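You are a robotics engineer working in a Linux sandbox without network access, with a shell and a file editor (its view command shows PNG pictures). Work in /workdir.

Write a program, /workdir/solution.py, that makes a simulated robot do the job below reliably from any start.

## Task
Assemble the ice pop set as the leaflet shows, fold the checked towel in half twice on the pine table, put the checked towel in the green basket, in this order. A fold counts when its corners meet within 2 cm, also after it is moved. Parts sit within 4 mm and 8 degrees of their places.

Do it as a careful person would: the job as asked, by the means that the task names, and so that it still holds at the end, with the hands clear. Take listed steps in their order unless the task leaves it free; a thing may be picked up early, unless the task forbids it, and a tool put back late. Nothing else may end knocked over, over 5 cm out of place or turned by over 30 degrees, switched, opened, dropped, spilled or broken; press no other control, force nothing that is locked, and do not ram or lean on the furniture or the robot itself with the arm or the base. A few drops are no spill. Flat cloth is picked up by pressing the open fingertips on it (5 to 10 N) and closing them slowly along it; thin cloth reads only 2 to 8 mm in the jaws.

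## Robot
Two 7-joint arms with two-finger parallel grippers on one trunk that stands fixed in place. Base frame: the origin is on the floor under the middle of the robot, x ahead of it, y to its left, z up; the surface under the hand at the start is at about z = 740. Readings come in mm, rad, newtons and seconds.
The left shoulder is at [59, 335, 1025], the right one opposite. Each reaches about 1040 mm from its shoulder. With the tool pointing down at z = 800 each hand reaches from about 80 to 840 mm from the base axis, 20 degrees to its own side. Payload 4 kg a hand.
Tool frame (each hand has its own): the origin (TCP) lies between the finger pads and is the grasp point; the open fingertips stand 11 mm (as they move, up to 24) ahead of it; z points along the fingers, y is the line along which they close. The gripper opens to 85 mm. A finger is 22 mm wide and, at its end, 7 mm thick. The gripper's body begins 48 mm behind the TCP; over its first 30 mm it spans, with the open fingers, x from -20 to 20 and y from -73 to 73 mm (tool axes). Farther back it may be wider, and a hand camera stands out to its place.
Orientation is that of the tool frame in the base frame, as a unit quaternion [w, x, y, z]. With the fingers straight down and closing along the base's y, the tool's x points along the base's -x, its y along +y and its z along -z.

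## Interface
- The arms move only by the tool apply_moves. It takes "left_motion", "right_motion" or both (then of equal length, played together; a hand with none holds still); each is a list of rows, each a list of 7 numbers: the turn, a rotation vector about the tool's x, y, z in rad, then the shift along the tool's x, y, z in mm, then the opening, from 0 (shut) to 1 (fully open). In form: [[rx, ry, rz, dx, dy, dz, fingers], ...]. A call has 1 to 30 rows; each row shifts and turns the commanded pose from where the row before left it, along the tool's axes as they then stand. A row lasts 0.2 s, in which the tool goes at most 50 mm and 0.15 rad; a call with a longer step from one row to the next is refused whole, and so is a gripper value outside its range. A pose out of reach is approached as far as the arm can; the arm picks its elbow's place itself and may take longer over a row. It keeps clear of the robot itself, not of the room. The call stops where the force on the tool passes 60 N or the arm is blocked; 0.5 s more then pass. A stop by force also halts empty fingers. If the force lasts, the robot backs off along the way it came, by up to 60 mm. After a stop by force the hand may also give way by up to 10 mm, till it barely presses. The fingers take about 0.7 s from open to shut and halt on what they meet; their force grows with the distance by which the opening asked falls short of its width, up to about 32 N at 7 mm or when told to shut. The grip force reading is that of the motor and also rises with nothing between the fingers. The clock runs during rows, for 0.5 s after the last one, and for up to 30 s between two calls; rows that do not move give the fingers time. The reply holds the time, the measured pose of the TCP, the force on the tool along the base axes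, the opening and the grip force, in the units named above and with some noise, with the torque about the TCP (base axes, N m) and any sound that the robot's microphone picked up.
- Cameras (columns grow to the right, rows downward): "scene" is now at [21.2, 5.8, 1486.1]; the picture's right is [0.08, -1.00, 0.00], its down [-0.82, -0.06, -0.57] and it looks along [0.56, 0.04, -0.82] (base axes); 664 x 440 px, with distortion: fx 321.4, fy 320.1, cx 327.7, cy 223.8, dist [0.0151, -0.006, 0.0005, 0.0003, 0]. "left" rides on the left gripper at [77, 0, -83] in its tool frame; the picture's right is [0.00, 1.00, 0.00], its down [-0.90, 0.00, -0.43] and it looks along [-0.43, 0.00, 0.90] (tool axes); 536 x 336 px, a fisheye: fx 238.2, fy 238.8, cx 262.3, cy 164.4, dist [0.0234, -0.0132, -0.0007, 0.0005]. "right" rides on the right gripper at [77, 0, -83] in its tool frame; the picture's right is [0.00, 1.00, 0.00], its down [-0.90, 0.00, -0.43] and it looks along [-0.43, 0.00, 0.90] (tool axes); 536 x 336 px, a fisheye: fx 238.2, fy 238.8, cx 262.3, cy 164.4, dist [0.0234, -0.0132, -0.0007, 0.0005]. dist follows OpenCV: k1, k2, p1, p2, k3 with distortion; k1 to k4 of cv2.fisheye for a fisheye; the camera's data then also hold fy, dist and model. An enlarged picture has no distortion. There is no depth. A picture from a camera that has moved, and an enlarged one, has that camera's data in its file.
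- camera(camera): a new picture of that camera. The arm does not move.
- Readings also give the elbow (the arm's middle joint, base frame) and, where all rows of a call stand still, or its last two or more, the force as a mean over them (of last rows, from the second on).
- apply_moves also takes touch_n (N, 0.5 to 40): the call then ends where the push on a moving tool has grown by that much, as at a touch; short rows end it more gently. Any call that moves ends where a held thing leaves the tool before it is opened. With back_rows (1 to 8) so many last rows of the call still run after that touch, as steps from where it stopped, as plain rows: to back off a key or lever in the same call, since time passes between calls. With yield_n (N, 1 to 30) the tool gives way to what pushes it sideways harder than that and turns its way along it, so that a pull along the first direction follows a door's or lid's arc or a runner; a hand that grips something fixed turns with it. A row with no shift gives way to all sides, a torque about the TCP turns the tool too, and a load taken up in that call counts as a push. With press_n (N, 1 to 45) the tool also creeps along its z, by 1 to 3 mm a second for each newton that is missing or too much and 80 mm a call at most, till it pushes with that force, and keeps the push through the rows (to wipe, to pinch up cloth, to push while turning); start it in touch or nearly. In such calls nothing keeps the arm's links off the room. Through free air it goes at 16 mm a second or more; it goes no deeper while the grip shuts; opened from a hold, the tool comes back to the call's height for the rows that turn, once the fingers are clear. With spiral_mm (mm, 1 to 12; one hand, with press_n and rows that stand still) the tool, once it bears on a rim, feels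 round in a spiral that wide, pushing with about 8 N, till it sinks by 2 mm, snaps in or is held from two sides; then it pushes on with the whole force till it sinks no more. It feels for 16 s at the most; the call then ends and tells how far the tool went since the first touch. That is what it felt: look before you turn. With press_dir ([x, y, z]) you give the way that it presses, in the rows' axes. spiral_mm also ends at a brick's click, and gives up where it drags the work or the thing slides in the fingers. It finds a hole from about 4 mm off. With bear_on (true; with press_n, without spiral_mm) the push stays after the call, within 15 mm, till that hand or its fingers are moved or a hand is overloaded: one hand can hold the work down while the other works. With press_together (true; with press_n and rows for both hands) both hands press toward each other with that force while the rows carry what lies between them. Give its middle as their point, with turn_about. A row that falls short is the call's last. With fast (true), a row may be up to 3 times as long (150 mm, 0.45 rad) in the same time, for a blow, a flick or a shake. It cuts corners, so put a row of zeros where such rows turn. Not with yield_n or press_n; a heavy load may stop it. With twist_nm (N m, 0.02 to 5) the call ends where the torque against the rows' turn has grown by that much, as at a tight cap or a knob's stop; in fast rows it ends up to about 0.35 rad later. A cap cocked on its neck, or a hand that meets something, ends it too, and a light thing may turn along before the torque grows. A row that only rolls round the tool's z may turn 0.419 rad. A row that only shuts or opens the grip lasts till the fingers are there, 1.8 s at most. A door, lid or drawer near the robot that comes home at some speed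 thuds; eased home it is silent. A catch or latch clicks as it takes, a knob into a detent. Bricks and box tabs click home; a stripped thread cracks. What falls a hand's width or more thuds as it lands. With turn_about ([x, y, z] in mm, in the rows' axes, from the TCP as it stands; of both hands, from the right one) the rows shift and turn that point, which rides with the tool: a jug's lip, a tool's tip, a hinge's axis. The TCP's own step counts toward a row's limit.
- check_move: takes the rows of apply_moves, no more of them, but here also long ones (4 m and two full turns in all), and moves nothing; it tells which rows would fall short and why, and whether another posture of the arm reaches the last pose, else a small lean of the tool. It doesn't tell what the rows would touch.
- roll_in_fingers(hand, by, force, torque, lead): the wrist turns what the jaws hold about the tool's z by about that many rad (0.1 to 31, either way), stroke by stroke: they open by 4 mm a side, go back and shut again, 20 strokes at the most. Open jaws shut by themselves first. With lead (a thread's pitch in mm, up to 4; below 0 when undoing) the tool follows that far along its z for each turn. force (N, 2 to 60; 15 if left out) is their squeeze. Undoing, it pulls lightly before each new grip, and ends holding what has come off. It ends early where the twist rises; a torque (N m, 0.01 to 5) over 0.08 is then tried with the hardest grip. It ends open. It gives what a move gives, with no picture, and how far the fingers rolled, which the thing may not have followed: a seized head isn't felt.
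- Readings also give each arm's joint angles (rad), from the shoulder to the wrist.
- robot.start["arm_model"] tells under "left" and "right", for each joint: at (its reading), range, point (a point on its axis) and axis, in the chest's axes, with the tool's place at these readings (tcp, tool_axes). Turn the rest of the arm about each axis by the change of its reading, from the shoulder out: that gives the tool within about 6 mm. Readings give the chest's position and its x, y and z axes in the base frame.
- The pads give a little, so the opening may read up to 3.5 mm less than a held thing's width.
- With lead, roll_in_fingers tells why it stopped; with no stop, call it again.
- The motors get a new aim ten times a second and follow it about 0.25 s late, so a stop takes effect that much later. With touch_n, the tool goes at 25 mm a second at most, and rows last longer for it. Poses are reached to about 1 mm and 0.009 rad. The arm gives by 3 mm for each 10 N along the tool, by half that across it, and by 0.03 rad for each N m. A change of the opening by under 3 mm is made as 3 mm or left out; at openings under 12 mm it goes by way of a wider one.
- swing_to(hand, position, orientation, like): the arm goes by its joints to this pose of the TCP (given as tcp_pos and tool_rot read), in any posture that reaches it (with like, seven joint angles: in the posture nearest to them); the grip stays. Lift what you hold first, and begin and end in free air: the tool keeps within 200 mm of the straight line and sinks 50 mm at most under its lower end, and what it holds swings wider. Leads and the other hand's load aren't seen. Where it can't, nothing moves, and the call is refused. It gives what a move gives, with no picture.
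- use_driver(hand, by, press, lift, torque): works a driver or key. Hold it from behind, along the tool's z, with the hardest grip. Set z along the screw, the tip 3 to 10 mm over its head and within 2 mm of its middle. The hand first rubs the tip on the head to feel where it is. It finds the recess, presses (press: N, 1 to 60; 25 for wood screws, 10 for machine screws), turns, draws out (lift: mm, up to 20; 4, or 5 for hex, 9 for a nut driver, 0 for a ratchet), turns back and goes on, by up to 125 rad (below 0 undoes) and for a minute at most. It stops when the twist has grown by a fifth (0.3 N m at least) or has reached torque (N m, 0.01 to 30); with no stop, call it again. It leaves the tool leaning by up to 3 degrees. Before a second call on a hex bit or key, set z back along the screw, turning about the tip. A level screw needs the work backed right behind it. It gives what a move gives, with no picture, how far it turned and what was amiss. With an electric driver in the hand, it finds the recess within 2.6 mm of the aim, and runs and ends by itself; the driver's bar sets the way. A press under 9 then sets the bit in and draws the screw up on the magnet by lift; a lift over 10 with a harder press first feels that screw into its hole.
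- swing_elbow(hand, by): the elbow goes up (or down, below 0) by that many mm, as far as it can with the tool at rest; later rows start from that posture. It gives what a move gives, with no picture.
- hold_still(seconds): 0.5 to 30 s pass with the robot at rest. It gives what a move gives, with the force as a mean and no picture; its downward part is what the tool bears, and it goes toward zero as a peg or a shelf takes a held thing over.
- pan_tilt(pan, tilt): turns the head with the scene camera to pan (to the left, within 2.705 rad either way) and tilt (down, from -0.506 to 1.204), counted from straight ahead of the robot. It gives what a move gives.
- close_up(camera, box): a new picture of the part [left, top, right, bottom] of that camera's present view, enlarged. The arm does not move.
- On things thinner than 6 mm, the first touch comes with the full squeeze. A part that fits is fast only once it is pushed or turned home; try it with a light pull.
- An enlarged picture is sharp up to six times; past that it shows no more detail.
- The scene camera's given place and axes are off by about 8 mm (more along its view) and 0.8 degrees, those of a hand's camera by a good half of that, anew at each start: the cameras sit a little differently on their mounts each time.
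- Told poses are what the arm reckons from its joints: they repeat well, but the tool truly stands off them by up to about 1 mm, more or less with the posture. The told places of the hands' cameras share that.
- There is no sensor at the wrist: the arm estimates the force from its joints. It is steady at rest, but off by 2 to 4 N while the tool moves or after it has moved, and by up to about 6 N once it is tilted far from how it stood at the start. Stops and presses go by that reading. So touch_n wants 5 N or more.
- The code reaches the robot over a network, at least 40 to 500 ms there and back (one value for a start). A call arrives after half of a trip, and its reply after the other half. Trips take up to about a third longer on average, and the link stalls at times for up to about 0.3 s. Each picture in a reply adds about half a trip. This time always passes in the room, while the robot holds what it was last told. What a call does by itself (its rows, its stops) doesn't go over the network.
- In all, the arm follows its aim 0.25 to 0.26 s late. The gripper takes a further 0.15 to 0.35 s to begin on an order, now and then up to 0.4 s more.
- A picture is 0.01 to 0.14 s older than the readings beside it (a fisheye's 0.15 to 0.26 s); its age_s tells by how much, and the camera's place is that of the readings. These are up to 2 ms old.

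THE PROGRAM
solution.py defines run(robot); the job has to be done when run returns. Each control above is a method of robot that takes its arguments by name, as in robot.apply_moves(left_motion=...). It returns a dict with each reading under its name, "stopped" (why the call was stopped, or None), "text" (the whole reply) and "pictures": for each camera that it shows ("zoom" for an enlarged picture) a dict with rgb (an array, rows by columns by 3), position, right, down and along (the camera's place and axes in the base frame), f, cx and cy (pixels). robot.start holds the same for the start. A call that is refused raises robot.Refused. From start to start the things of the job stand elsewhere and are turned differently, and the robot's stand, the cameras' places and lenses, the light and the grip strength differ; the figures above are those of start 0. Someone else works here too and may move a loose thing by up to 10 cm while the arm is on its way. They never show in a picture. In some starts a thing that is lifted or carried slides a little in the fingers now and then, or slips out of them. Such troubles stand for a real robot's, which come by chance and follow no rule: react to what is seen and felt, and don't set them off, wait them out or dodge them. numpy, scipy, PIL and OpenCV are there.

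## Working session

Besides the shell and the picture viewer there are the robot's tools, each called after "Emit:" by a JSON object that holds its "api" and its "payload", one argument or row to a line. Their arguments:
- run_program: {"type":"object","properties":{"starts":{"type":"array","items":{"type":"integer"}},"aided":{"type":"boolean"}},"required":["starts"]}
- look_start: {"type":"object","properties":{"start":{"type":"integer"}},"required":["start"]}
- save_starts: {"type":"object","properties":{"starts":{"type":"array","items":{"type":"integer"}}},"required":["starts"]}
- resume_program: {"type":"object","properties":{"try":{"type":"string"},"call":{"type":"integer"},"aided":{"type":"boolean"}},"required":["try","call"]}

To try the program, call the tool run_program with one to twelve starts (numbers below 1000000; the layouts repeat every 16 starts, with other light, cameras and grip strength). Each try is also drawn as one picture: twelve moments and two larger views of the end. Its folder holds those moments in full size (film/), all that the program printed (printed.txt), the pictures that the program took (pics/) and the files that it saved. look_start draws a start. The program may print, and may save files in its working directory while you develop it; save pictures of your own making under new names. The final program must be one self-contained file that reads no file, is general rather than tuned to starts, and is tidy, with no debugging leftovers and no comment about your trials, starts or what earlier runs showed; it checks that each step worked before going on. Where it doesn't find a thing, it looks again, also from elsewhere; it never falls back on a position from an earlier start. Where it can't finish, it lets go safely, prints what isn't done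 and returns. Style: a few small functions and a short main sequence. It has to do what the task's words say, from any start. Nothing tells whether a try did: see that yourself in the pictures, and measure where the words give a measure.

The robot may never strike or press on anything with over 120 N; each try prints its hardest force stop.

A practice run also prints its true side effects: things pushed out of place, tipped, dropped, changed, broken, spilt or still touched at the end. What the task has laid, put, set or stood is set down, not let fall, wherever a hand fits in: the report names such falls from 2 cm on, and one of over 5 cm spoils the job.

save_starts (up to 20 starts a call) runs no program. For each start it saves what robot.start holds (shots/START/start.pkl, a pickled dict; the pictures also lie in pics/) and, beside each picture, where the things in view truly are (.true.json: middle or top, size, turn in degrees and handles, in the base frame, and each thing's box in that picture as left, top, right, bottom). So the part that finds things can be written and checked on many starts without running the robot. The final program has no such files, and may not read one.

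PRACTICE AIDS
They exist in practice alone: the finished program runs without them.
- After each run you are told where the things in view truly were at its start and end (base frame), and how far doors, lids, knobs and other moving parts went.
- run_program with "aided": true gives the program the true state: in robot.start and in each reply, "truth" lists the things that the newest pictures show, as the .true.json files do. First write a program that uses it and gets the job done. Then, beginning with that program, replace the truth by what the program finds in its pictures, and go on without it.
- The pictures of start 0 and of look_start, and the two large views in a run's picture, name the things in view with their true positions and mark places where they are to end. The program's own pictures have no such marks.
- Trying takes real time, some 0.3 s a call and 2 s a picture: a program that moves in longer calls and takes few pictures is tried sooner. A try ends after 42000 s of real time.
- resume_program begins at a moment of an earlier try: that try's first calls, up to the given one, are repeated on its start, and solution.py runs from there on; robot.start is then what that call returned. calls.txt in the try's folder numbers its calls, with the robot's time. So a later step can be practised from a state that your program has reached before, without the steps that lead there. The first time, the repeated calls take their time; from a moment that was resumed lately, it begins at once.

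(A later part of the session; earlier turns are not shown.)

```bash
cd /workdir && cat src/d_calib.py src/e_shapes.py src/f_find.py
```

```text
# ---------------------------------------------------------------- correcting the cameras

def table_grid(low, high, pitch, z=TABLE + 1):
    x, y = np.meshgrid(*[np.arange(a, b, pitch) for a, b in zip(low, high)], indexing="ij")
    return np.stack([x, y, np.full(x.shape, z)], axis=-1)


def matched_marks(views, half, search, pitch=1.25):
    """Pixels (marks x views x 2, NaN if not found) of well-textured spots on the table."""
    grid = table_grid((180, -580), (880, 640), pitch)
    half, search = int(half / pitch), int(search / pitch)
    plans, steepness = [], []
    for view in views:
        plan = np.log(view.read(view.rgb[..., 1].astype(np.float32), grid) + 10)
        plans.append(cv2.GaussianBlur(plan, (0, 0), 1) - cv2.GaussianBlur(plan, (0, 0), 8))
        steep = (unit(view.eye - grid)[..., 2] * view.shows(grid)).astype(np.float32)
        steepness.append(cv2.erode(steep, np.ones((2 * (half + search) + 1,) * 2), borderValue=0))
    best = np.argmax(steepness, axis=0)
    texture = np.take_along_axis(np.array([cv2.cornerMinEigenVal(p, 9) for p in plans]), best[None], 0)[0]
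    usable = (np.sum(np.array(steepness) > 0.45, axis=0) > 2) & (texture > 3e-6)
    peaks = np.argwhere(usable & (texture == ndimage.maximum_filter(texture * usable, 17)))
    pixels = np.full((len(peaks), len(views), 2), np.nan)
    for n, (i, j) in enumerate(peaks):
        patch = plans[best[i, j]][i - half:i + half + 1, j - half:j + half + 1]
        for k, view in enumerate(views):
            if steepness[k][i, j] < 0.45:
                continue
            r = half + search
            score = cv2.matchTemplate(plans[k][i - r:i + r + 1, j - r:j + r + 1], patch, cv2.TM_CCOEFF_NORMED)
            a, b = np.unravel_index(score.argmax(), score.shape)
            if score[a, b] > 0.6 and 0 < min(a, b) and max(a, b) < 2 * search:
                shift = [a + summit(*score[a - 1:a + 2, b]), b + summit(*score[a, b - 1:b + 2]), search]
                pixels[n, k] = view.project(grid[i, j] + (np.array(shift) - search) * pitch)
    return pixels[np.isfinite(pixels[..., 0]).sum(axis=1) > 2]


def summit(before, at, after):
    """Where the parabola through three neighbouring values peaks, from the middle one."""
    return 0.5 * (before - after) / np.minimum(before - 2 * at + after, -1e-9)


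def calibrate(views, error):
    """Corrects error (six numbers a camera) so that the views agree on the marks on the table.

    Returns by how much they typically still miss each other.
    """
    cameras = sorted({view.camera for view in views})
    expected = np.tile([6.0, 6.0, 6.0, 0.01, 0.01, 0.01], len(cameras))

    def misses(guess, pixels, weight):
        for camera, values in zip(cameras, (guess * expected).reshape(-1, 6)):
            error[camera] = values
        for view in views:
            view.correct(error[view.camera])
        eyes = np.array([view.eye for view in views])
        rays = np.stack([view.rays(pixels[:, k]) for k, view in enumerate(views)], axis=1)
        across = np.eye(3) - rays[..., :, None] * rays[..., None, :]
        level = 0.02 * np.outer(UP, UP)
        matrix = np.einsum("nk,nkij->nij", weight, across) + level + 1e-6 * np.eye(3)
        target = np.einsum("nk,nkij,kj->ni", weight, across, eyes) + level @ UP * (TABLE + 1)
        marks = np.linalg.solve(matrix, target[..., None])[..., 0]
        return np.einsum("nkij,nkj->nki", across, marks[:, None] - eyes), marks[:, 2] - TABLE - 1

    def cost(guess, pixels, weight, flat):
        miss, height = misses(guess, pixels, weight)
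        return np.concatenate([(miss * np.sqrt(weight)[..., None]).ravel(), 0.3 * flat * height, guess])

    guess = np.zeros(len(expected))
    for half, search, scales in ((45, 26, (8, 5, 3, 2)), (16, 8, (2, 1, 0.7)), (14, 5, (0.7, 0.5))):
        pixels = matched_marks(views, half, search)
        found = np.isfinite(pixels[..., 0])
        pixels, weight = np.nan_to_num(pixels), found.astype(float)
        for scale in scales:
            miss, height = misses(guess, pixels, weight)
            weight = found / (1 + (norm(miss) / scale) ** 2) ** 2 + 1e-4 * found
            flat = 1 / (1 + (height / (2 * scale)) ** 2)
            guess = least_squares(cost, guess, args=(pixels, weight, flat), max_nfev=4).x
    return np.median(norm(misses(guess, pixels, weight)[0])[found])


# ---------------------------------------------------------------- shapes and colours

RING = heading(np.arange(32) * np.pi / 16)


def box(x, y, z):
    return np.array([[a, b, c] for a in x for b in y for c in z], float)


def lathe(*rings, at=(0, 0, 0)):
    """A convex piece given by its rings (radius, height) round the z axis."""
    return np.concatenate([RING * r + UP * h + at for r, h in rings])


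SOCKETS = np.array([[x, 5.8, 0.0] for x in (-96.0, -50.0, -4.0, 42.0)])
PIN = np.array([92.0, 5.8, 0.0])
DOT = np.array([0.0, -28.8, 8.0])
PEGS = np.array([[x, 72.0, 0.0] for x in (-93.0, -31.0, 31.0, 93.0)])
STICKS = ("red", "orange", "green", "purple")
STICK = [lathe((2.2, -44.5), (3.8, -40.5), (3.8, 3.5)), lathe((12.2, 3.5), (13.2, 5), (13.2, 9.5)),
         lathe((20, 9.5), (20, 12.6)), lathe((7.2, 12.6), (7.2, 38), (5.4, 42.8), (2, 44.5))]
SHAPES = {
    "rack": [box((-120, 120), (-32, 32), (0, 8)), lathe((2.7, 8), (2.7, 51), at=PIN),
             *[lathe((20.4, 8), (20.4, 36), at=socket) for socket in SOCKETS]],
    "board": [box((-120, 120), (-95, 95), (0, 10)), *[lathe((7.5, 10), (7.5, 62), at=peg) for peg in PEGS]],
    "mold": [lathe((14, -40), (15.3, -38.5), (16.7, 40))],
    "funnel": [lathe((22.2, -26), (22.2, -17), (6.6, 2)), lathe((6.6, 2), (5.9, 26))],
    "basket": [np.concatenate([RING * 22 + np.sign(RING + 1e-9) * [x, y, 0] + UP * z
                               for x, y, z in ((88, 138, 0), (88, 138, 50))])],
    **{colour: STICK for colour in STICKS},
}


def gripper(opening):
    """The hand as boxes in the tool frame: ranges of x, y and z."""
    tip, y = fingertip(opening), opening / 2
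    finger = [[(-11, 11), (y, y + 7), (tip - 38, tip)],
              [(-11, 11), (y + 7, y + 13.5), (tip - 40, tip - 6.5)],
              [(-19.5, 19.5), (min(y, 22), y + 31.5), (tip - 60, tip - 39)],
              [(-19.5, 19.5), (0, 74), (-100, tip - 60 - 0.25 * (85 - opening))]]
    mirrored = [[x, (-y[1], -y[0]), z] for x, y, z in finger]
    body = [[(-20, 20), (-38, 38), (-85, -47)], [(-40, 40), (-40, 40), (-200, -80)],
            [(-56, -30), (-18, 18), (-120, -81)], [(35, 108), (-20, 20), (-135, -72)],
            [(35, 78), (-46, 46), (-170, -135)], [(-48, 48), (-48, 48), (-360, -200)]]
    return np.array(finger + mirrored + body, float)


def ramp(value, zero, one):
    return np.clip((value - zero) / (one - zero), 0, 1)


def likeness(rgb, kind):
    """How much each pixel has the colour of that kind of thing, from 0 to 1."""
    r, g, b = cv2.split(cv2.log(cv2.GaussianBlur(rgb.astype(np.float32), (0, 0), 0.8) + 4))
    u, v = r - g, b - g
    tests = {
        "red": lambda: [ramp(u + 0.45 * v, 0.3, 0.75), ramp(u - 1.5 * v, 0.1, 0.6)],
        "towel": lambda: [ramp(u + 0.8 * v, 0.12, 0.55), ramp(u - 1.5 * v, 0.1, 0.6)],
        "pale": lambda: [ramp(v, -1.1, 0.4)],
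        "orange": lambda: [ramp(u, 0.39, 0.57), ramp(u + 0.15 * v, 0.25, 0.42),
                           ramp(u + 0.8 * v, 0.4, 0.15)],
        "green": lambda: [ramp(-u - 0.3 * v, 0.0, 0.55), ramp(u, 0.2, -0.2), ramp(u + v, -0.35, -0.7)],
        "basket": lambda: [ramp(-u - 0.45 * v, 0.1, 0.4)],
        "purple": lambda: [ramp(u + v, 0.15, 0.75), ramp(v, -0.05, 0.3)],
        "funnel": lambda: [ramp(-v - 1.3 * u, 0.25, 0.7), ramp(u, -0.15, 0.05), ramp(u + 0.15 * v, 0.38, 0.22)],
        "mold": lambda: [ramp(v - u, -0.65, 0.0), ramp(v - u, 0.8, 0.45), ramp(abs(u + v + 0.08), 0.4, 0.2),
                         ramp(g, 3.7, 4.1)],
        "rack": lambda: [ramp(v - u, -0.72, -0.4), ramp(v - u, 0.1, -0.1), ramp(abs(u + v + 0.08), 0.4, 0.2),
                         ramp(g, 3.9, 4.3)],
        "wood tone": lambda: [ramp(u + 0.35 * v, -0.05, 0.3)],
        "hole": lambda: [ramp(ndimage.grey_closing(r, 11) - r, 0.2, 1.0)],
        "clutter": lambda: [np.maximum(ramp(u - 0.4 * v, 0.38, 0.28), ramp(u, 0.15, 0.05))],
    }
    return np.min(tests[kind](), axis=0)


@dataclass(eq=False)
class Thing:
    """A thing of a known shape at a pose, and the share of its outline that the pictures showed."""
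    kind: str
    p: np.ndarray
    R: np.ndarray
    seen: float = 0.0

    @property
    def axis(self):
        return self.R[:, 2]

    def at(self, local):
        return self.p + np.asarray(local) @ self.R.T

    def pieces(self):
        return [self.at(piece) for piece in SHAPES[self.kind]]


def outline(view, thing, others):
    """Points on the thing's outline in the view that nothing hides, and their outward normals."""
    def hull_of(piece):
        pixels = np.clip(view.project(piece), -5000, 5000).astype(np.float32)
        corners = cv2.convexHull(pixels, returnPoints=False)[:, 0]
        return piece[corners], pixels[corners]

    def paint(pixels, margin):
        corners = np.int32(pixels * 16)
        cv2.fillConvexPoly(covered, corners, 1, shift=4)
        if margin:
            cv2.polylines(covered, [corners], True, 1, margin, shift=4)

    covered = np.zeros(view.rgb.shape[:2], np.uint8)
    scale = view.f / max((thing.p - view.eye) @ view.axes[:, 2], 30)
    points, normals = [], []
    for piece in thing.pieces():
        corners, pixels = hull_of(piece)
        paint(pixels, 0)
        sides = np.roll(pixels, -1, axis=0) - pixels
        ends = np.concatenate([[0], np.cumsum(norm(sides))])
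        along = np.arange(0.01, ends[-1], max(2.5 * scale, 2))
        k = np.searchsorted(ends, along) - 1
        share = (along - ends[k]) / (ends[k + 1] - ends[k])
        points.append(corners[k] + share[:, None] * (np.roll(corners, -1, axis=0) - corners)[k])
        normals.append(unit(sides[k])[:, ::-1] * [1, -1])
    points, normals = np.concatenate(points), np.concatenate(normals)
    hiding = [piece for other in others for piece in other.pieces() if piece[-1, 2] + piece[0, 2] > 2 * TABLE + 14
              and norm(piece.mean(axis=0) - view.eye) < norm(thing.p - view.eye) + 25]
    for piece in hiding + view.hands:
        if ((piece - view.eye) @ view.axes[:, 2]).min() > 5:
            paint(hull_of(piece)[1], int(2 * scale) + 1)
    free = view.shows(points, 3) & (sample(covered, view.project(points) + 1.8 * normals) == 0)
    return points[free], normals[free], scale


def edges(view, thing, others, reach):
    """The outline's points, how far the colour's edge lies outside each and how clear it is."""
    points, normals, scale = outline(view, thing, others)
    step = max(reach * scale / 8, 0.6)
    across = view.project(points)[:, None] + np.arange(-11, 12)[:, None] * step * normals[:, None]
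    sums = np.cumsum(sample(view.likeness(thing.kind), across), axis=1)
    drop = (2 * sums[:, 3:-3] - sums[:, :-6] - sums[:, 6:]) / 3
    offsets = (np.arange(17) - 7.5) * step / scale
    best = np.argmax((drop * np.exp(-0.5 * (offsets / max(reach, 1.5 / scale)) ** 2))[:, 1:-1], axis=1) + 1
    before, at, after = (drop[np.arange(len(best)), best + k] for k in (-1, 0, 1))
    offset = offsets[best] + np.clip(summit(before, at, after), -0.5, 0.5) * step / scale
    return points, normals @ view.axes[:, :2].T, offset, ramp(at, 0.06, 0.3), scale


COARSE, FINE = (7, 6, 5, 3.5, 2.5, 2, 1.5, 1.5), (3, 2.5, 2, 1.5, 1.5, 1.5)


def fit(thing, views, others=(), reaches=COARSE):
    """The thing moved so that its outline lies on the edges of its colour in all the views."""
    free = np.array([1, 1, 0, 0, 0, 1] if thing.kind in ("rack", "basket") else [1, 1, 1, 1, 1, 0])
    for reach in reaches:
        stiffness, pull, support = np.diag([1, 1, 1, 400, 400, 400]) * 0.3, np.zeros(6), []
        for view in views:
            points, normals, offset, clear, scale = edges(view, thing, others, reach)
            rays = unit(points - view.eye)
            slant = rays @ view.axes[:, 2]
            normals = normals - view.axes[:, 2] * (np.sum(normals * rays, axis=1) / slant)[:, None]
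            local = normals @ thing.R
            moves = np.hstack([local, np.cross((points - thing.p) @ thing.R, local)]) * free
            weight = clear / (1 + (offset / (0.5 * reach)) ** 2) ** 2
            stiffness += moves.T * weight @ moves
            pull += moves.T @ (weight * offset)
            support.append([np.sum(clear / (1 + (offset / (0.6 + 0.6 / scale)) ** 2)), len(points)])
        change = np.linalg.solve(stiffness, pull)
        hits, counts = np.transpose(support)
        thing = Thing(thing.kind, thing.at(change[:3]), thing.R @ turn(change[3:]), hits.sum() / (counts.sum() + 10))
    return thing


# ---------------------------------------------------------------- finding the parts

AREA = np.array([[190.0, -200.0, TABLE + 2], [900.0, 680.0, TABLE + 150]])
VOXEL = 4.0


def votes(views, kind, points):
    """The mean likeness of the points over the views that show them."""
    shown = [view.shows(points) for view in views]
    total = sum(view.read(view.likeness(kind), points) * s for view, s in zip(views, shown))
    return total / np.maximum(sum(shown), 2.5)


@cache
def template(kind):
    """Points spread along the inside of a part, and points in a shell around it."""
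    rings = np.concatenate([piece[::len(RING)] for piece in SHAPES[kind]])
    k = np.arange(120)
    height = np.linspace(rings[0, 2] + 1, rings[-1, 2] - 1, len(k))
    radius, around = np.interp(height, rings[:, 2], rings[:, 0]), heading(2.39996 * k)
    inside = around * (0.6 * radius)[:, None] + UP * height[:, None]
    widest = rings[np.argmax(rings[:, 0])]
    brim = RING * (widest[0] - 4) + UP * widest[2]
    shell = around * (ndimage.maximum_filter(radius, 9) + 7)[:, None] + UP * height[:, None]
    ends = [RING[::3] * r + UP * (h + 8 * np.sign(h)) for r, _, h in rings[[0, -1]]]
    return np.concatenate([inside, brim]), np.concatenate([shell, *ends])


def directions(count):
    k = np.arange(count) + 0.5
    z = 1 - 2 * k / count
    return heading(2.39996 * k) * np.sqrt(1 - z * z)[:, None] + UP * z[:, None]


def upright_frame(axis):
    return frame(axis, [0.6, 0.8, 0.01])


def guesses(volume, kind):
    """The poses at which the part's template best matches the volume, best first."""
    inside, shell = template(kind)
    blobs = ndimage.gaussian_filter(volume, 2.2, mode="constant") - ndimage.gaussian_filter(volume, (7, 7, 2.2))
    blobs *= np.indices(volume.shape).sum(axis=0) % 2
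    blobs /= ndimage.maximum_filter(blobs, 15) + 0.1
    cells = np.column_stack(np.unravel_index(np.argsort(-blobs, axis=None)[:2500], volume.shape))
    padded = np.pad(volume, 20)
    padded[:, :, :19] = -1
    strides = np.array(padded.strides) // padded.itemsize
    middle, frames = bulk(kind), upright_frame(directions(160))

    def mean(points, R):
        offsets = np.rint((points - middle) @ R.T / VOXEL).astype(int) @ strides
        return padded.ravel()[((cells + 20) @ strides)[:, None] + offsets]

    scores = np.array([mean(inside, R).mean(axis=1) - 0.7 * mean(shell, R).clip(0).mean(axis=1) for R in frames])
    for n in np.argsort(-scores.max(axis=0)):
        R = frames[np.argmax(scores[:, n])]
        yield Thing(kind, AREA[0] + cells[n] * VOXEL - R @ middle, R)


def apart(a, b, by):
    """Whether the middle of a is farther than that from the axis of b."""
    offset = (a.p - b.p) @ b.R
    return norm(offset - UP * np.clip(offset[2], -35, 35)) > by


def bulk(kind):
    """Where a part is thickest, in its own frame."""
    return UP * {"mold": 0.0, "funnel": -14.0}.get(kind, 11.0)


def pointed(thing, axis):
    """The part turned about its bulk so that it points along axis."""
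    R = upright_frame(axis)
    return Thing(thing.kind, thing.at(bulk(thing.kind)) - R @ bulk(thing.kind), R)


def best_fit(guess, views, others):
    """The best fit from the guess, the guess end for end, and the guess upright."""
    part = fit(guess, views, others)
    if part.seen < 0.15:
        return part
    axes = [-part.axis, UP, *(directions(12) if part.kind == "funnel" else [])]
    fits = [part, *[fit(pointed(part, axis), views, others) for axis in axes]]
    return fit(max(fits, key=lambda thing: thing.seen), views, others, FINE)


def find_parts(views, kind, wanted, others):
    """Up to that many parts of one kind, apart from those among the others."""
    cells = np.moveaxis(np.mgrid[tuple(slice(a, b, VOXEL) for a, b in AREA.T)], 0, -1).astype(np.float32)
    volume = ramp(votes(views, kind, cells), 0.5 if kind == "mold" else 0.25, 1.0) ** 1.5
    known, found, tried = [thing for thing in others if thing.kind == kind], [], []
    for guess in guesses(volume, kind):
        if all(apart(guess, thing, 24) for thing in known + found) and all(apart(guess, t, 14) for t in tried):
            tried.append(guess)
            part = best_fit(guess, views, [*others, *found])
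            on_rack = any(t.kind == "rack" and norm((t.p - part.p)[:2]) < 130 for t in others)
            rests = -5 < np.concatenate(part.pieces())[:, 2].min() - TABLE < (100 if on_rack else 40)
            if part.seen > 0.35 and rests and all(apart(part, thing, 24) for thing in known + found):
                found.append(part)
            if sum(thing.seen > 0.6 for thing in found) >= wanted or len(tried) > 8 * wanted + 8:
                break
    return sorted(found, key=lambda thing: -thing.seen)[:wanted]


def best_matches(grid, maps, patterns, reach, angles):
    """The poses on the table at which the patterns, functions of x and y, match the maps; best first."""
    pitch = norm(grid[1, 0] - grid[0, 0])
    side = np.arange(-(reach // pitch), reach // pitch + 1) * pitch
    x, y = np.meshgrid(side, side, indexing="ij")
    scores = np.zeros((len(angles), *grid.shape[:2]), np.float32)
    for score, angle in zip(scores, angles):
        kernels = patterns(x * np.cos(angle) + y * np.sin(angle), y * np.cos(angle) - x * np.sin(angle))
        score += sum(cv2.filter2D(m.astype(np.float32), -1, k) for m, k in zip(maps, kernels))
    best = scores.max(axis=0)
    peaks = np.argwhere(best == ndimage.maximum_filter(best, int(100 / pitch)))
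    for i, j in sorted(peaks, key=lambda cell: -best[tuple(cell)]):
        yield np.append(grid[i, j, :2], TABLE), turn(UP * angles[scores[:, i, j].argmax()])


def rectangle(x, y, half_length, half_width, surround=1.0):
    """A pattern that adds up what is inside a rectangle, less what is just around it."""
    beyond = np.maximum(abs(x) - half_length, abs(y) - half_width)
    inside, around = beyond < 0, (beyond > 2) & (beyond < 18)
    return inside / inside.sum() - surround * around / around.sum()


def find_rack(views):
    """The rack, or None. Its coloured dots tell its ends apart."""
    def dots(rack):
        return sum(votes(views, colour, rack.at([socket + DOT]))[0] for colour, socket in zip(STICKS, SOCKETS))

    grid = table_grid(AREA[0][:2], AREA[1][:2], VOXEL, TABLE + 8)
    matches = best_matches(grid, [votes(views, "rack", grid)], lambda x, y: [rectangle(x, y, 120, 32, 1.4)],
                           150, np.arange(0, np.pi, 0.05))
    racks = [max((fit(Thing("rack", p, R * [end, end, 1]), views) for end in (1, -1)), key=dots)
             for p, R in islice(matches, 4)]
    rack = max(racks, key=lambda rack: rack.seen + 0.15 * dots(rack))
    return rack if dots(rack) > 0.4 and rack.seen > 0.25 else None


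def find_board(views):
    """The drying board: yellower than the table, with dark holes at the tops of its pegs."""
    def median(kind, z):
        grid = table_grid(AREA[0][:2], AREA[1][:2], 3, z)
        values = np.ma.array([view.read(view.likeness(kind), grid) for view in views],
                             mask=[~view.shows(grid) for view in views])
        return grid, np.ma.median(values, axis=0).filled(0)

    def patterns(x, y):
        pegs = sum(np.exp(-((x - a) ** 2 + (y - b) ** 2) / 12) for a, b, _ in PEGS)
        return rectangle(x, y, 120, 95), 3 * pegs / pegs.sum()

    grid, tone = median("wood tone", TABLE + 10)
    wood = median("clutter", TABLE + 10)[1] < 0.1
    yellower = np.clip((np.median(tone[wood & (tone > 0)]) - tone) / 0.12, -1, 1) * wood
    maps = [yellower, median("hole", TABLE + 61)[1]]
    return Thing("board", *next(best_matches(grid, maps, patterns, 180, np.arange(0, 2 * np.pi, 0.035))))


def find_clutter(views, things, board):
    """Points on whatever else stands on the table: tub, clothespins, basket and leaflet."""
    cells = np.moveaxis(np.mgrid[board.p[0] - 180:1000:5, -420:740:5, TABLE + 7:TABLE + 53:5], 0, -1)
    foreign, white, count = np.zeros((3, *cells.shape[:3]))
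    for view in views:
        known = np.zeros(view.rgb.shape[:2], np.uint8)
        for piece in view.hands + [piece for thing in things for piece in thing.pieces()]:
            if ((piece - view.eye) @ view.axes[:, 2]).min() > 5:
                cv2.fillConvexPoly(known, cv2.convexHull(np.int32(view.project(piece))), 1)
        shown = view.shows(cells) & (view.read(cv2.dilate(known, np.ones((7, 7))), cells) == 0)
        foreign += shown * view.read(ndimage.grey_closing(view.likeness("clutter"), 5), cells)
        white += shown * view.read(ndimage.grey_closing(view.likeness("rack"), 15), cells)
        count += shown
    solid = ndimage.binary_opening((count > 2) & (foreign > 0.85 * count), np.ones((3, 3, 1)))
    solid = np.logical_and.accumulate(solid, axis=2)
    tall = (solid & (white > 0.7 * count) & (cells[..., 0] > board.p[0]))[..., -1]
    tall = ndimage.binary_opening(tall, np.ones((5, 5)))
    wall = cells[tall & ~ndimage.binary_erosion(tall)][::2, -1]
    leaning = [wall + [0.3 * rise, 0, rise] for rise in range(0, 230, 10)]
    return np.concatenate([cells[solid & ~ndimage.binary_erosion(solid, border_value=1)],
                           cells[::2, ::2, -1][solid[::2, ::2, -1]], *leaning])
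```

```bash
cd /workdir && cat src/g_plan.py src/h_assemble.py
```

```text
# ---------------------------------------------------------------- planning a grip

CARRY, HOVER, PLAY = TABLE + 215, 55.0, 12.0
SEATS = [*[("mold", socket + 48 * UP) for socket in SOCKETS],
         *[(colour, socket + 78.5 * UP) for colour, socket in zip(STICKS, SOCKETS)], ("funnel", PIN + 34 * UP)]


@dataclass(eq=False)
class Hold:
    """A pose of the tool in a part's frame, the part's width there and how poor a hold it is."""
    p: np.ndarray
    R: np.ndarray
    width: float
    cost: float


@dataclass(eq=False)
class Plan:
    cost: float
    part: Thing
    goal: Thing
    hold: Hold
    pick: tuple
    place: tuple
    seat: int = None


# Where a part can be held: height along its axis, width, lowest height for a fingertip, extra cost.
END_GRIPS = {"mold": [(24, 32.8, 0, 0)], "funnel": [(16, 12.4, 3.5, 0)], "stick": [(28, 14.4, 14.6, 0)]}
OTHER_GRIPS = {"mold": [(0, 32, -99, 0), (-24, 31.2, -99, 0.3)], "funnel": [(-21.5, 44.4, -99, 1)],
               "stick": [(-12, 7.6, -99, 0.3), (-22, 7.6, -99, 0.6), (11, 40, -99, 2)]}


@cache
def holds(kind, for_seating):
    """The holds on a part, best first. For seating it, the fingers come from its upper end."""
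    family = "stick" if kind in STICKS else kind
    found = []
    for height, width, shoulder, extra in END_GRIPS[family] + ([] if for_seating else OTHER_GRIPS[family]):
        for tilt in np.radians(np.arange(-84, 85, 12) if for_seating else np.arange(-168, 181, 12)):
            R = frame([np.sin(tilt), 0, -np.cos(tilt)], [0, 1, 0])
            for depth, cost in ((10, 0.0), (7, 0.3), (4.5, 1.0)):
                level = max(height, shoulder + depth * np.cos(tilt) + 11 * abs(np.sin(tilt)))
                p = UP * level - R[:, 2] * (fingertip(width) - depth)
                if box_gaps((skin(kind) - p) @ R, gripper(width + PLAY)).min() > 1.5:
                    found.append(Hold(p, R, width, extra + cost + for_seating * abs(tilt)))
    return sorted(found, key=lambda hold: hold.cost)


@cache
def skin(kind):
    """Points all over a shape's surface."""
    points = []
    for piece in SHAPES[kind]:
        faces = ConvexHull(piece).equations
        spans = [slice(a, b + 3, 4) for a, b in zip(piece.min(axis=0), piece.max(axis=0))]
        cells = np.mgrid[tuple(spans)].reshape(3, -1).T
        beyond = cells @ faces[:, :3].T + faces[:, 3]
        gap = beyond.max(axis=1, keepdims=True)
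        points += [(cells - gap * faces[beyond.argmax(axis=1), :3])[abs(gap[:, 0]) <= 2], piece[::2]]
    return np.concatenate(points)


def box_gaps(points, boxes):
    """How near the points come to each box."""
    outside = np.maximum(abs(points[:, None] - boxes.mean(axis=2)) - np.ptp(boxes, axis=2) / 2, 0)
    return np.sqrt(np.einsum("nki,nki->nk", outside, outside).min(axis=0, initial=1e6))


def clearance(pose, opening, obstacles):
    """The least gap from the hand to the table and the obstacles; behind the fingers it counts a third."""
    boxes = gripper(opening)
    heights = pose[0][2] + boxes.mean(axis=2) @ pose[1][2] - np.ptp(boxes, axis=2) @ abs(pose[1][2]) / 2 - TABLE
    local = (obstacles - pose[0]) @ pose[1]
    near = local[(local[:, 2] < 36) & (abs(local[:, 1]) < 100) & (abs(local[:, 0] - 25) < 110)]
    return np.min(np.minimum(heights, box_gaps(near, boxes)) / np.where(boxes[:, 2, 1] > -30, 1, 3))


def way_up(pose):
    """From a pose at the table up to the height for carrying, then in to where the hand can turn."""
    above = np.where([False, False, True], CARRY, pose[0])
    return [(above, pose[1]), (np.minimum(above, [570, np.inf, np.inf]), pose[1])]


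def best_stance(part, hold, obstacles, limit):
    """The cheapest pose round the part's axis for that hold, with its cost, if under the limit."""
    spins = part.R @ turn(UP * np.arange(0, 2 * np.pi, np.pi / 24)[:, None])
    pose = part.p + spins @ hold.p, spins @ hold.R
    hover = backed(pose, HOVER)
    room = np.min([posture("left", *stop)[1] for stop in (pose, hover, *way_up(pose), *way_up(hover))], axis=0)
    fingers, camera = pose[1][:, :, 2], pose[1][:, :, 0]
    costs = (1 + fingers[:, 2]) + 2 * ramp(room, 0.45, 0.05) ** 2 + 0.1 * (1 - camera @ [0.6, 0.8, 0])
    costs[(room < 0.05) | (fingers[:, 2] > -0.05)] = np.inf
    best = limit, None
    for k in np.argsort(costs):
        if costs[k] >= best[0]:
            break
        stance = pose[0][k], pose[1][k]
        gap = clearance(stance, hold.width + PLAY, obstacles)
        if gap > 1 and costs[k] + 3 * ramp(gap, 8, 1) ** 2 < best[0]:
            gap = min(gap, clearance(backed(stance, HOVER), hold.width + PLAY, obstacles))
            if gap > 1 and costs[k] + 3 * ramp(gap, 8, 1) ** 2 < best[0]:
                best = costs[k] + 3 * ramp(gap, 8, 1) ** 2, stance
    return best


@dataclass
class Bench:
    """What is known to stand on the table, and which of the rack's seats are filled."""
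    rack: Thing
    board: Thing
    clutter: np.ndarray
    loose: list
    filled: list

    def seat(self, number):
        kind, p = SEATS[number]
        return Thing(kind, self.rack.at(p), self.rack.R)

    def things(self, but=None):
        return [t for t in [self.rack, self.board, *self.loose, *map(self.seat, self.filled)] if t is not but]

    def obstacles(self, but=None):
        return np.concatenate([self.clutter, *[thing.at(skin(thing.kind)) for thing in self.things(but)]])

    def next_seats(self):
        """The seats that the leaflet's present step has left; molds go in from the right."""
        empty = [n for n in range(len(SEATS)) if n not in self.filled]
        empty = [n for n in empty if n // 4 == empty[0] // 4]
        return [min(empty, key=lambda n: self.seat(n).p[1])] if empty and empty[0] < 4 else empty

    def plan(self, parts, goals, for_seating=True):
        """The cheapest way to take one of the parts to a goal of its kind, or None."""
        best = None
        for part in parts:
            obstacles = self.obstacles(but=part)
            for hold in holds(part.kind, for_seating):
                limit = (best.cost - 0.02 if best else 20.0) - hold.cost
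                pick_cost, pick = best_stance(part, hold, obstacles, limit)
                for goal in goals:
                    if pick and goal.kind == part.kind:
                        place_cost, place = best_stance(goal, hold, obstacles, limit - pick_cost)
                        if place:
                            best = Plan(hold.cost + pick_cost + place_cost, part, goal, hold, pick, place)
                            limit = pick_cost + place_cost - 0.02
        return best

    def free_spot(self, points, but=None):
        """The spot on the board where points given from it have most room, and that room."""
        others = self.obstacles(but)
        others = KDTree(others[others[:, 2] > TABLE + 13])
        spots = [self.board.at([x, y, 10]) for x in (-60, -30, 0, 30, 60) for y in (-50, -20, 10)]
        return max(((spot, others.query(spot + points)[0].min()) for spot in spots), key=lambda pair: pair[1])

    def resting_places(self, part):
        """Free places on the board at which the part would lie or stand handily."""
        places = []
        for tilt, height in {"mold": [(0, 41), (1.55, 17.5)], "funnel": [(0, 34)]}.get(part.kind, [(1.36, 18.5)]):
            for yaw in (1.1, 1.6, 2.1, -1.6) if tilt else (0,):
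                R = upright_frame(heading(yaw) * np.sin(tilt) + UP * np.cos(tilt))
                spot, room = self.free_spot(UP * height + skin(part.kind) @ R.T, but=part)
                if room > 8:
                    places.append(Thing(part.kind, spot + UP * height, R))
        return places

    def next_plan(self):
        """The next transfer: to a seat, or, for a part that lies awkwardly, to a better place first."""
        numbers = self.next_seats()
        seats = [self.seat(n) for n in numbers]
        parts = [part for part in self.loose if part.kind in [seat.kind for seat in seats]]
        direct = self.plan(parts, seats)
        if direct:
            direct.seat = numbers[seats.index(direct.goal)]
            if direct.cost < 5.2:
                return direct
        for part in parts:
            rest = replace(self, loose=[other for other in self.loose if other is not part])
            onward = [rest.plan([place], seats) for place in self.resting_places(part)]
            detour = self.plan([part], [plan.part for plan in onward if plan and plan.cost < 4], False)
            if detour and (not direct or detour.cost < direct.cost):
                return detour
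        return direct


# ---------------------------------------------------------------- assembling the ice pop set

PARTS_AREA, TOWEL_AREA = np.array([520.0, 280.0, TABLE + 10]), np.array([450.0, -170.0, TABLE])
PARTS_EYES = [((350, 300, 1170), 140), ((520, 560, 1170), 90), ((660, 300, 1150), 0),
              ((520, 30, 1160), -90), ((500, 280, 1180), -30)]
TOWEL_EYES = [((300, -330, 1130), -150), ((450, -430, 1130), -90), ((620, -200, 1130), 0), ((450, 20, 1130), 90)]


def look_from(rig, hand, eye, azimuth, target, radius):
    rig.travel(hand, viewpoint(np.array(eye, float), target, np.radians(azimuth)))
    return rig.look(hand, target, radius)


def survey(rig):
    """Pictures of the parts from all round; the left hand stays out of the head's picture."""
    views = [look_from(rig, "left", *eye, PARTS_AREA, 400) for eye in PARTS_EYES[:2]]
    views.append(rig.look("scene", PARTS_AREA, 380))
    return views + [look_from(rig, "left", *eye, PARTS_AREA, 400) for eye in PARTS_EYES[2:]]


def first_survey(rig):
    """Looks over the whole table, corrects the cameras and leaves the right hand watching the parts."""
    rig.face_table()
    look_from(rig, "left", *PARTS_EYES[0], PARTS_AREA, 400)
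    extra = [look_from(rig, "right", *eye, TOWEL_AREA, 330) for eye in TOWEL_EYES]
    extra.append(look_from(rig, "right", (400, -400, 1180), -90, PARTS_AREA, 400))
    extra.append(rig.look("scene", TOWEL_AREA, 260))
    views = survey(rig)
    extra.append(look_from(rig, "left", (470, 170, 1120), 45, TOWEL_AREA + [0, 170, 0], 300))
    if calibrate(views + extra, rig.error) > 1:
        raise Mishap("the cameras disagree")
    return views


def deviation(a, b):
    """How far apart two poses of a part are, in mm and rad."""
    return norm(a.p - b.p), norm(turn_onto(a.axis, b.axis))


def is_seated(seat, views, others):
    part = fit(seat, views, others, COARSE[2:])
    distance, angle = deviation(part, seat)
    return part.seen > 0.22 and distance < 5.5 and abs(part.p[2] - seat.p[2]) < 3.8 and angle < 0.13


def take_stock(views):
    """The bench as these pictures show it."""
    rack = find_rack(views)
    if not rack:
        raise Mishap("the rack was not seen")
    bench = Bench(rack, find_board(views), None, [], [])
    for number in reversed(range(len(SEATS))):
        under_stick = number < 4 and number + 4 in bench.filled
        if under_stick or is_seated(bench.seat(number), views, bench.things()):
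            bench.filled.append(number)
    for kind in (*STICKS, "funnel", "mold"):
        wanted = sum(SEATS[n][0] == kind for n in range(len(SEATS)) if n not in bench.filled)
        if wanted:
            bench.loose += find_parts(views, kind, wanted, bench.things())
    bench.clutter = find_clutter(views, [t for t in bench.things() if t is not bench.board], bench.board)
    return bench


def close_ups(rig, point, radius=65):
    return [rig.look(camera, point, radius) for camera in ("left", "right", "scene")]


def measure(views, guesses, others):
    """The fit from the first guess, unless that from another is clearly better."""
    fits = [fit(fit(guess, views, others), views, others, FINE) for guess in guesses]
    return max(fits, key=lambda thing: thing.seen + 0.06 * (thing is fits[0]))


def carried(pose, part, goal):
    """The tool's pose after the least motion that takes the part to the goal."""
    R = turn(turn_onto(part.axis, goal.axis))
    return goal.p + R @ (pose[0] - part.p), R @ pose[1]


def cross_to(rig, pose):
    """Takes the left hand up, over the table and down to the pose."""
    if rig.aim["left"][0][2] < CARRY + 1:
        rig.go("left", *way_up(rig.aim["left"]))
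    above, inward = way_up(pose)
    rig.travel("left", inward)
    if norm(pose[0] - inward[0]) > 1:
        rig.go("left", above, pose)


def check_hold(rig, hold):
    if not -5 < rig.width("left") - hold.width < 2.5:
        raise Mishap("the part is not in the fingers")


def pick_up(rig, bench, plan):
    """Takes the plan's part. False if, seen from close by, it lies otherwise than was planned for."""
    rig.opening["left"] = plan.hold.width + PLAY
    cross_to(rig, backed(plan.pick, HOVER))
    guesses = [plan.part, pointed(plan.part, -plan.part.axis)] if plan.part.kind == "mold" else [plan.part]
    part = measure(close_ups(rig, plan.part.p), guesses, bench.things(but=plan.part))
    if part.seen < 0.35:
        raise Mishap(f"the {part.kind} part is no longer there")
    bench.loose.remove(plan.part)
    distance, angle = deviation(part, plan.part)
    if distance > 5 or angle > 0.15:
        bench.loose.append(part)
        return False
    pose = carried(plan.pick, plan.part, part)
    rig.go("left", backed(pose, 35))
    rig.go("left", pose, touch_n=8)
    rig.grip("left", *[max(plan.hold.width - (4 if part.kind == "mold" else 9), 0)] * 2)
    check_hold(rig, plan.hold)
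    rig.go("left", shifted(pose, 55 * (part.axis if part.axis[2] > 0.9 else UP)), step=14)
    return True


def held_part(rig, kind, hold, others):
    """The part as it really sits in the fingers, and the hold that this amounts to."""
    check_hold(rig, hold)
    p, R = rig.pose("left")
    pads = p + R[:, 2] * 15
    expected = Thing(kind, p - R @ hold.R.T @ hold.p, R @ hold.R.T)
    swings = [turn(R[:, 1] * angle) for angle in (0, -0.25, 0.25)]
    guesses = [Thing(kind, pads + S @ (expected.p - pads) - UP * drop, S @ expected.R)
               for S in swings for drop in (0, 10)]
    part = measure(close_ups(rig, expected.p), guesses, others)
    if part.seen < 0.3:
        raise Mishap("the part in the fingers was not seen")
    return part, replace(hold, p=(p - part.p) @ part.R, R=part.R.T @ R)


def lower(rig, pose, depth):
    """Lowers the held part by feel over the last depth mm. False if it was held up short of the pose."""
    rig.go("left", way_up(pose)[0], shifted(pose, UP * (depth + 8)))
    rig.move("left", shifted(pose, -UP), touch_n=8)
    return rig.pose("left")[0][2] - pose[0][2] < 2.5


def track_rack(rig, bench):
    views = close_ups(rig, bench.rack.p + 20 * UP, 140)
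    bench.rack = fit(bench.rack, views, bench.things(but=bench.rack), COARSE[2:])
    if bench.rack.seen < 0.25:
        raise Mishap("the rack is no longer there")


def put_down(rig, bench, plan):
    """Brings the held part to the plan's goal, aiming by what the cameras show of it over bare wood."""
    hold, goal, place = plan.hold, plan.goal, plan.place
    depth = 0 if plan.seat is None else {"mold": 28, "funnel": 43}.get(goal.kind, 54)
    for _ in range(4):
        cross_to(rig, way_up(shifted(place, [85, 0, 0]))[1])
        if plan.seat is not None:
            track_rack(rig, bench)
            goal = bench.seat(plan.seat)
        part, hold = held_part(rig, goal.kind, hold, bench.things())
        pose = carried(rig.aim["left"], part, goal)
        if norm(pose[0] - place[0]) > 7 or norm(turn_of(pose[1].T @ place[1])) > 0.12:
            place = best_stance(goal, hold, bench.obstacles(), 20)[1]
            if not place:
                break
        elif lower(rig, pose, depth):
            rig.grip("left", *[hold.width + PLAY] * 2)
            rig.go("left", backed(rig.aim["left"], HOVER), step=20)
            return goal
    raise Mishap("the part would not go in")


def set_aside(rig, bench):
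    """Lowers whatever the left hand still holds onto a free spot of the board."""
    if 3 < rig.width("left") > rig.opening["left"] + 1.5:
        spot, R = bench.free_spot(20 * UP[None])[0], rig.aim["left"][1]
        rig.move("left", way_up(rig.aim["left"])[0], way_up((spot, R))[0])
        rig.move("left", (spot + 15 * UP, R), touch_n=8)


def transfer(rig, bench):
    """Moves the next part, and notes where it then is."""
    plan = bench.next_plan()
    if not plan:
        raise Mishap("no part for the next step was found or could be gripped")
    if not pick_up(rig, bench, plan):
        return
    try:
        goal = put_down(rig, bench, plan)
    except Mishap:
        set_aside(rig, bench)
        raise
    views = close_ups(rig, goal.p)
    if plan.seat is None:
        bench.loose.append(measure(views, [goal], bench.things()))
    elif is_seated(goal, views, bench.things()):
        bench.filled.append(plan.seat)
    else:
        raise Mishap(f"the {goal.kind} part does not sit right")


def withdraw(rig):
    """Brings the left hand clear of the table, empty."""
    if rig.aim["left"][0][2] < CARRY - 1:
        rig.grip("left", *[min(rig.width("left") + PLAY, FULL_OPENING)] * 2)
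        rig.move("left", backed(rig.aim["left"], 30), step=15)
        rig.move("left", *way_up(rig.aim["left"]))


def assemble(rig):
    bench, calibrated = None, False
    for _ in range(30):
        try:
            if not bench:
                bench = take_stock(survey(rig) if calibrated else first_survey(rig))
                calibrated = True
            if not bench.next_seats():
                return
            transfer(rig, bench)
        except Mishap as mishap:
            print("Looking again:", mishap)
            withdraw(rig)
            bench = None
    raise Unfinished("the ice pop set is not assembled")
```

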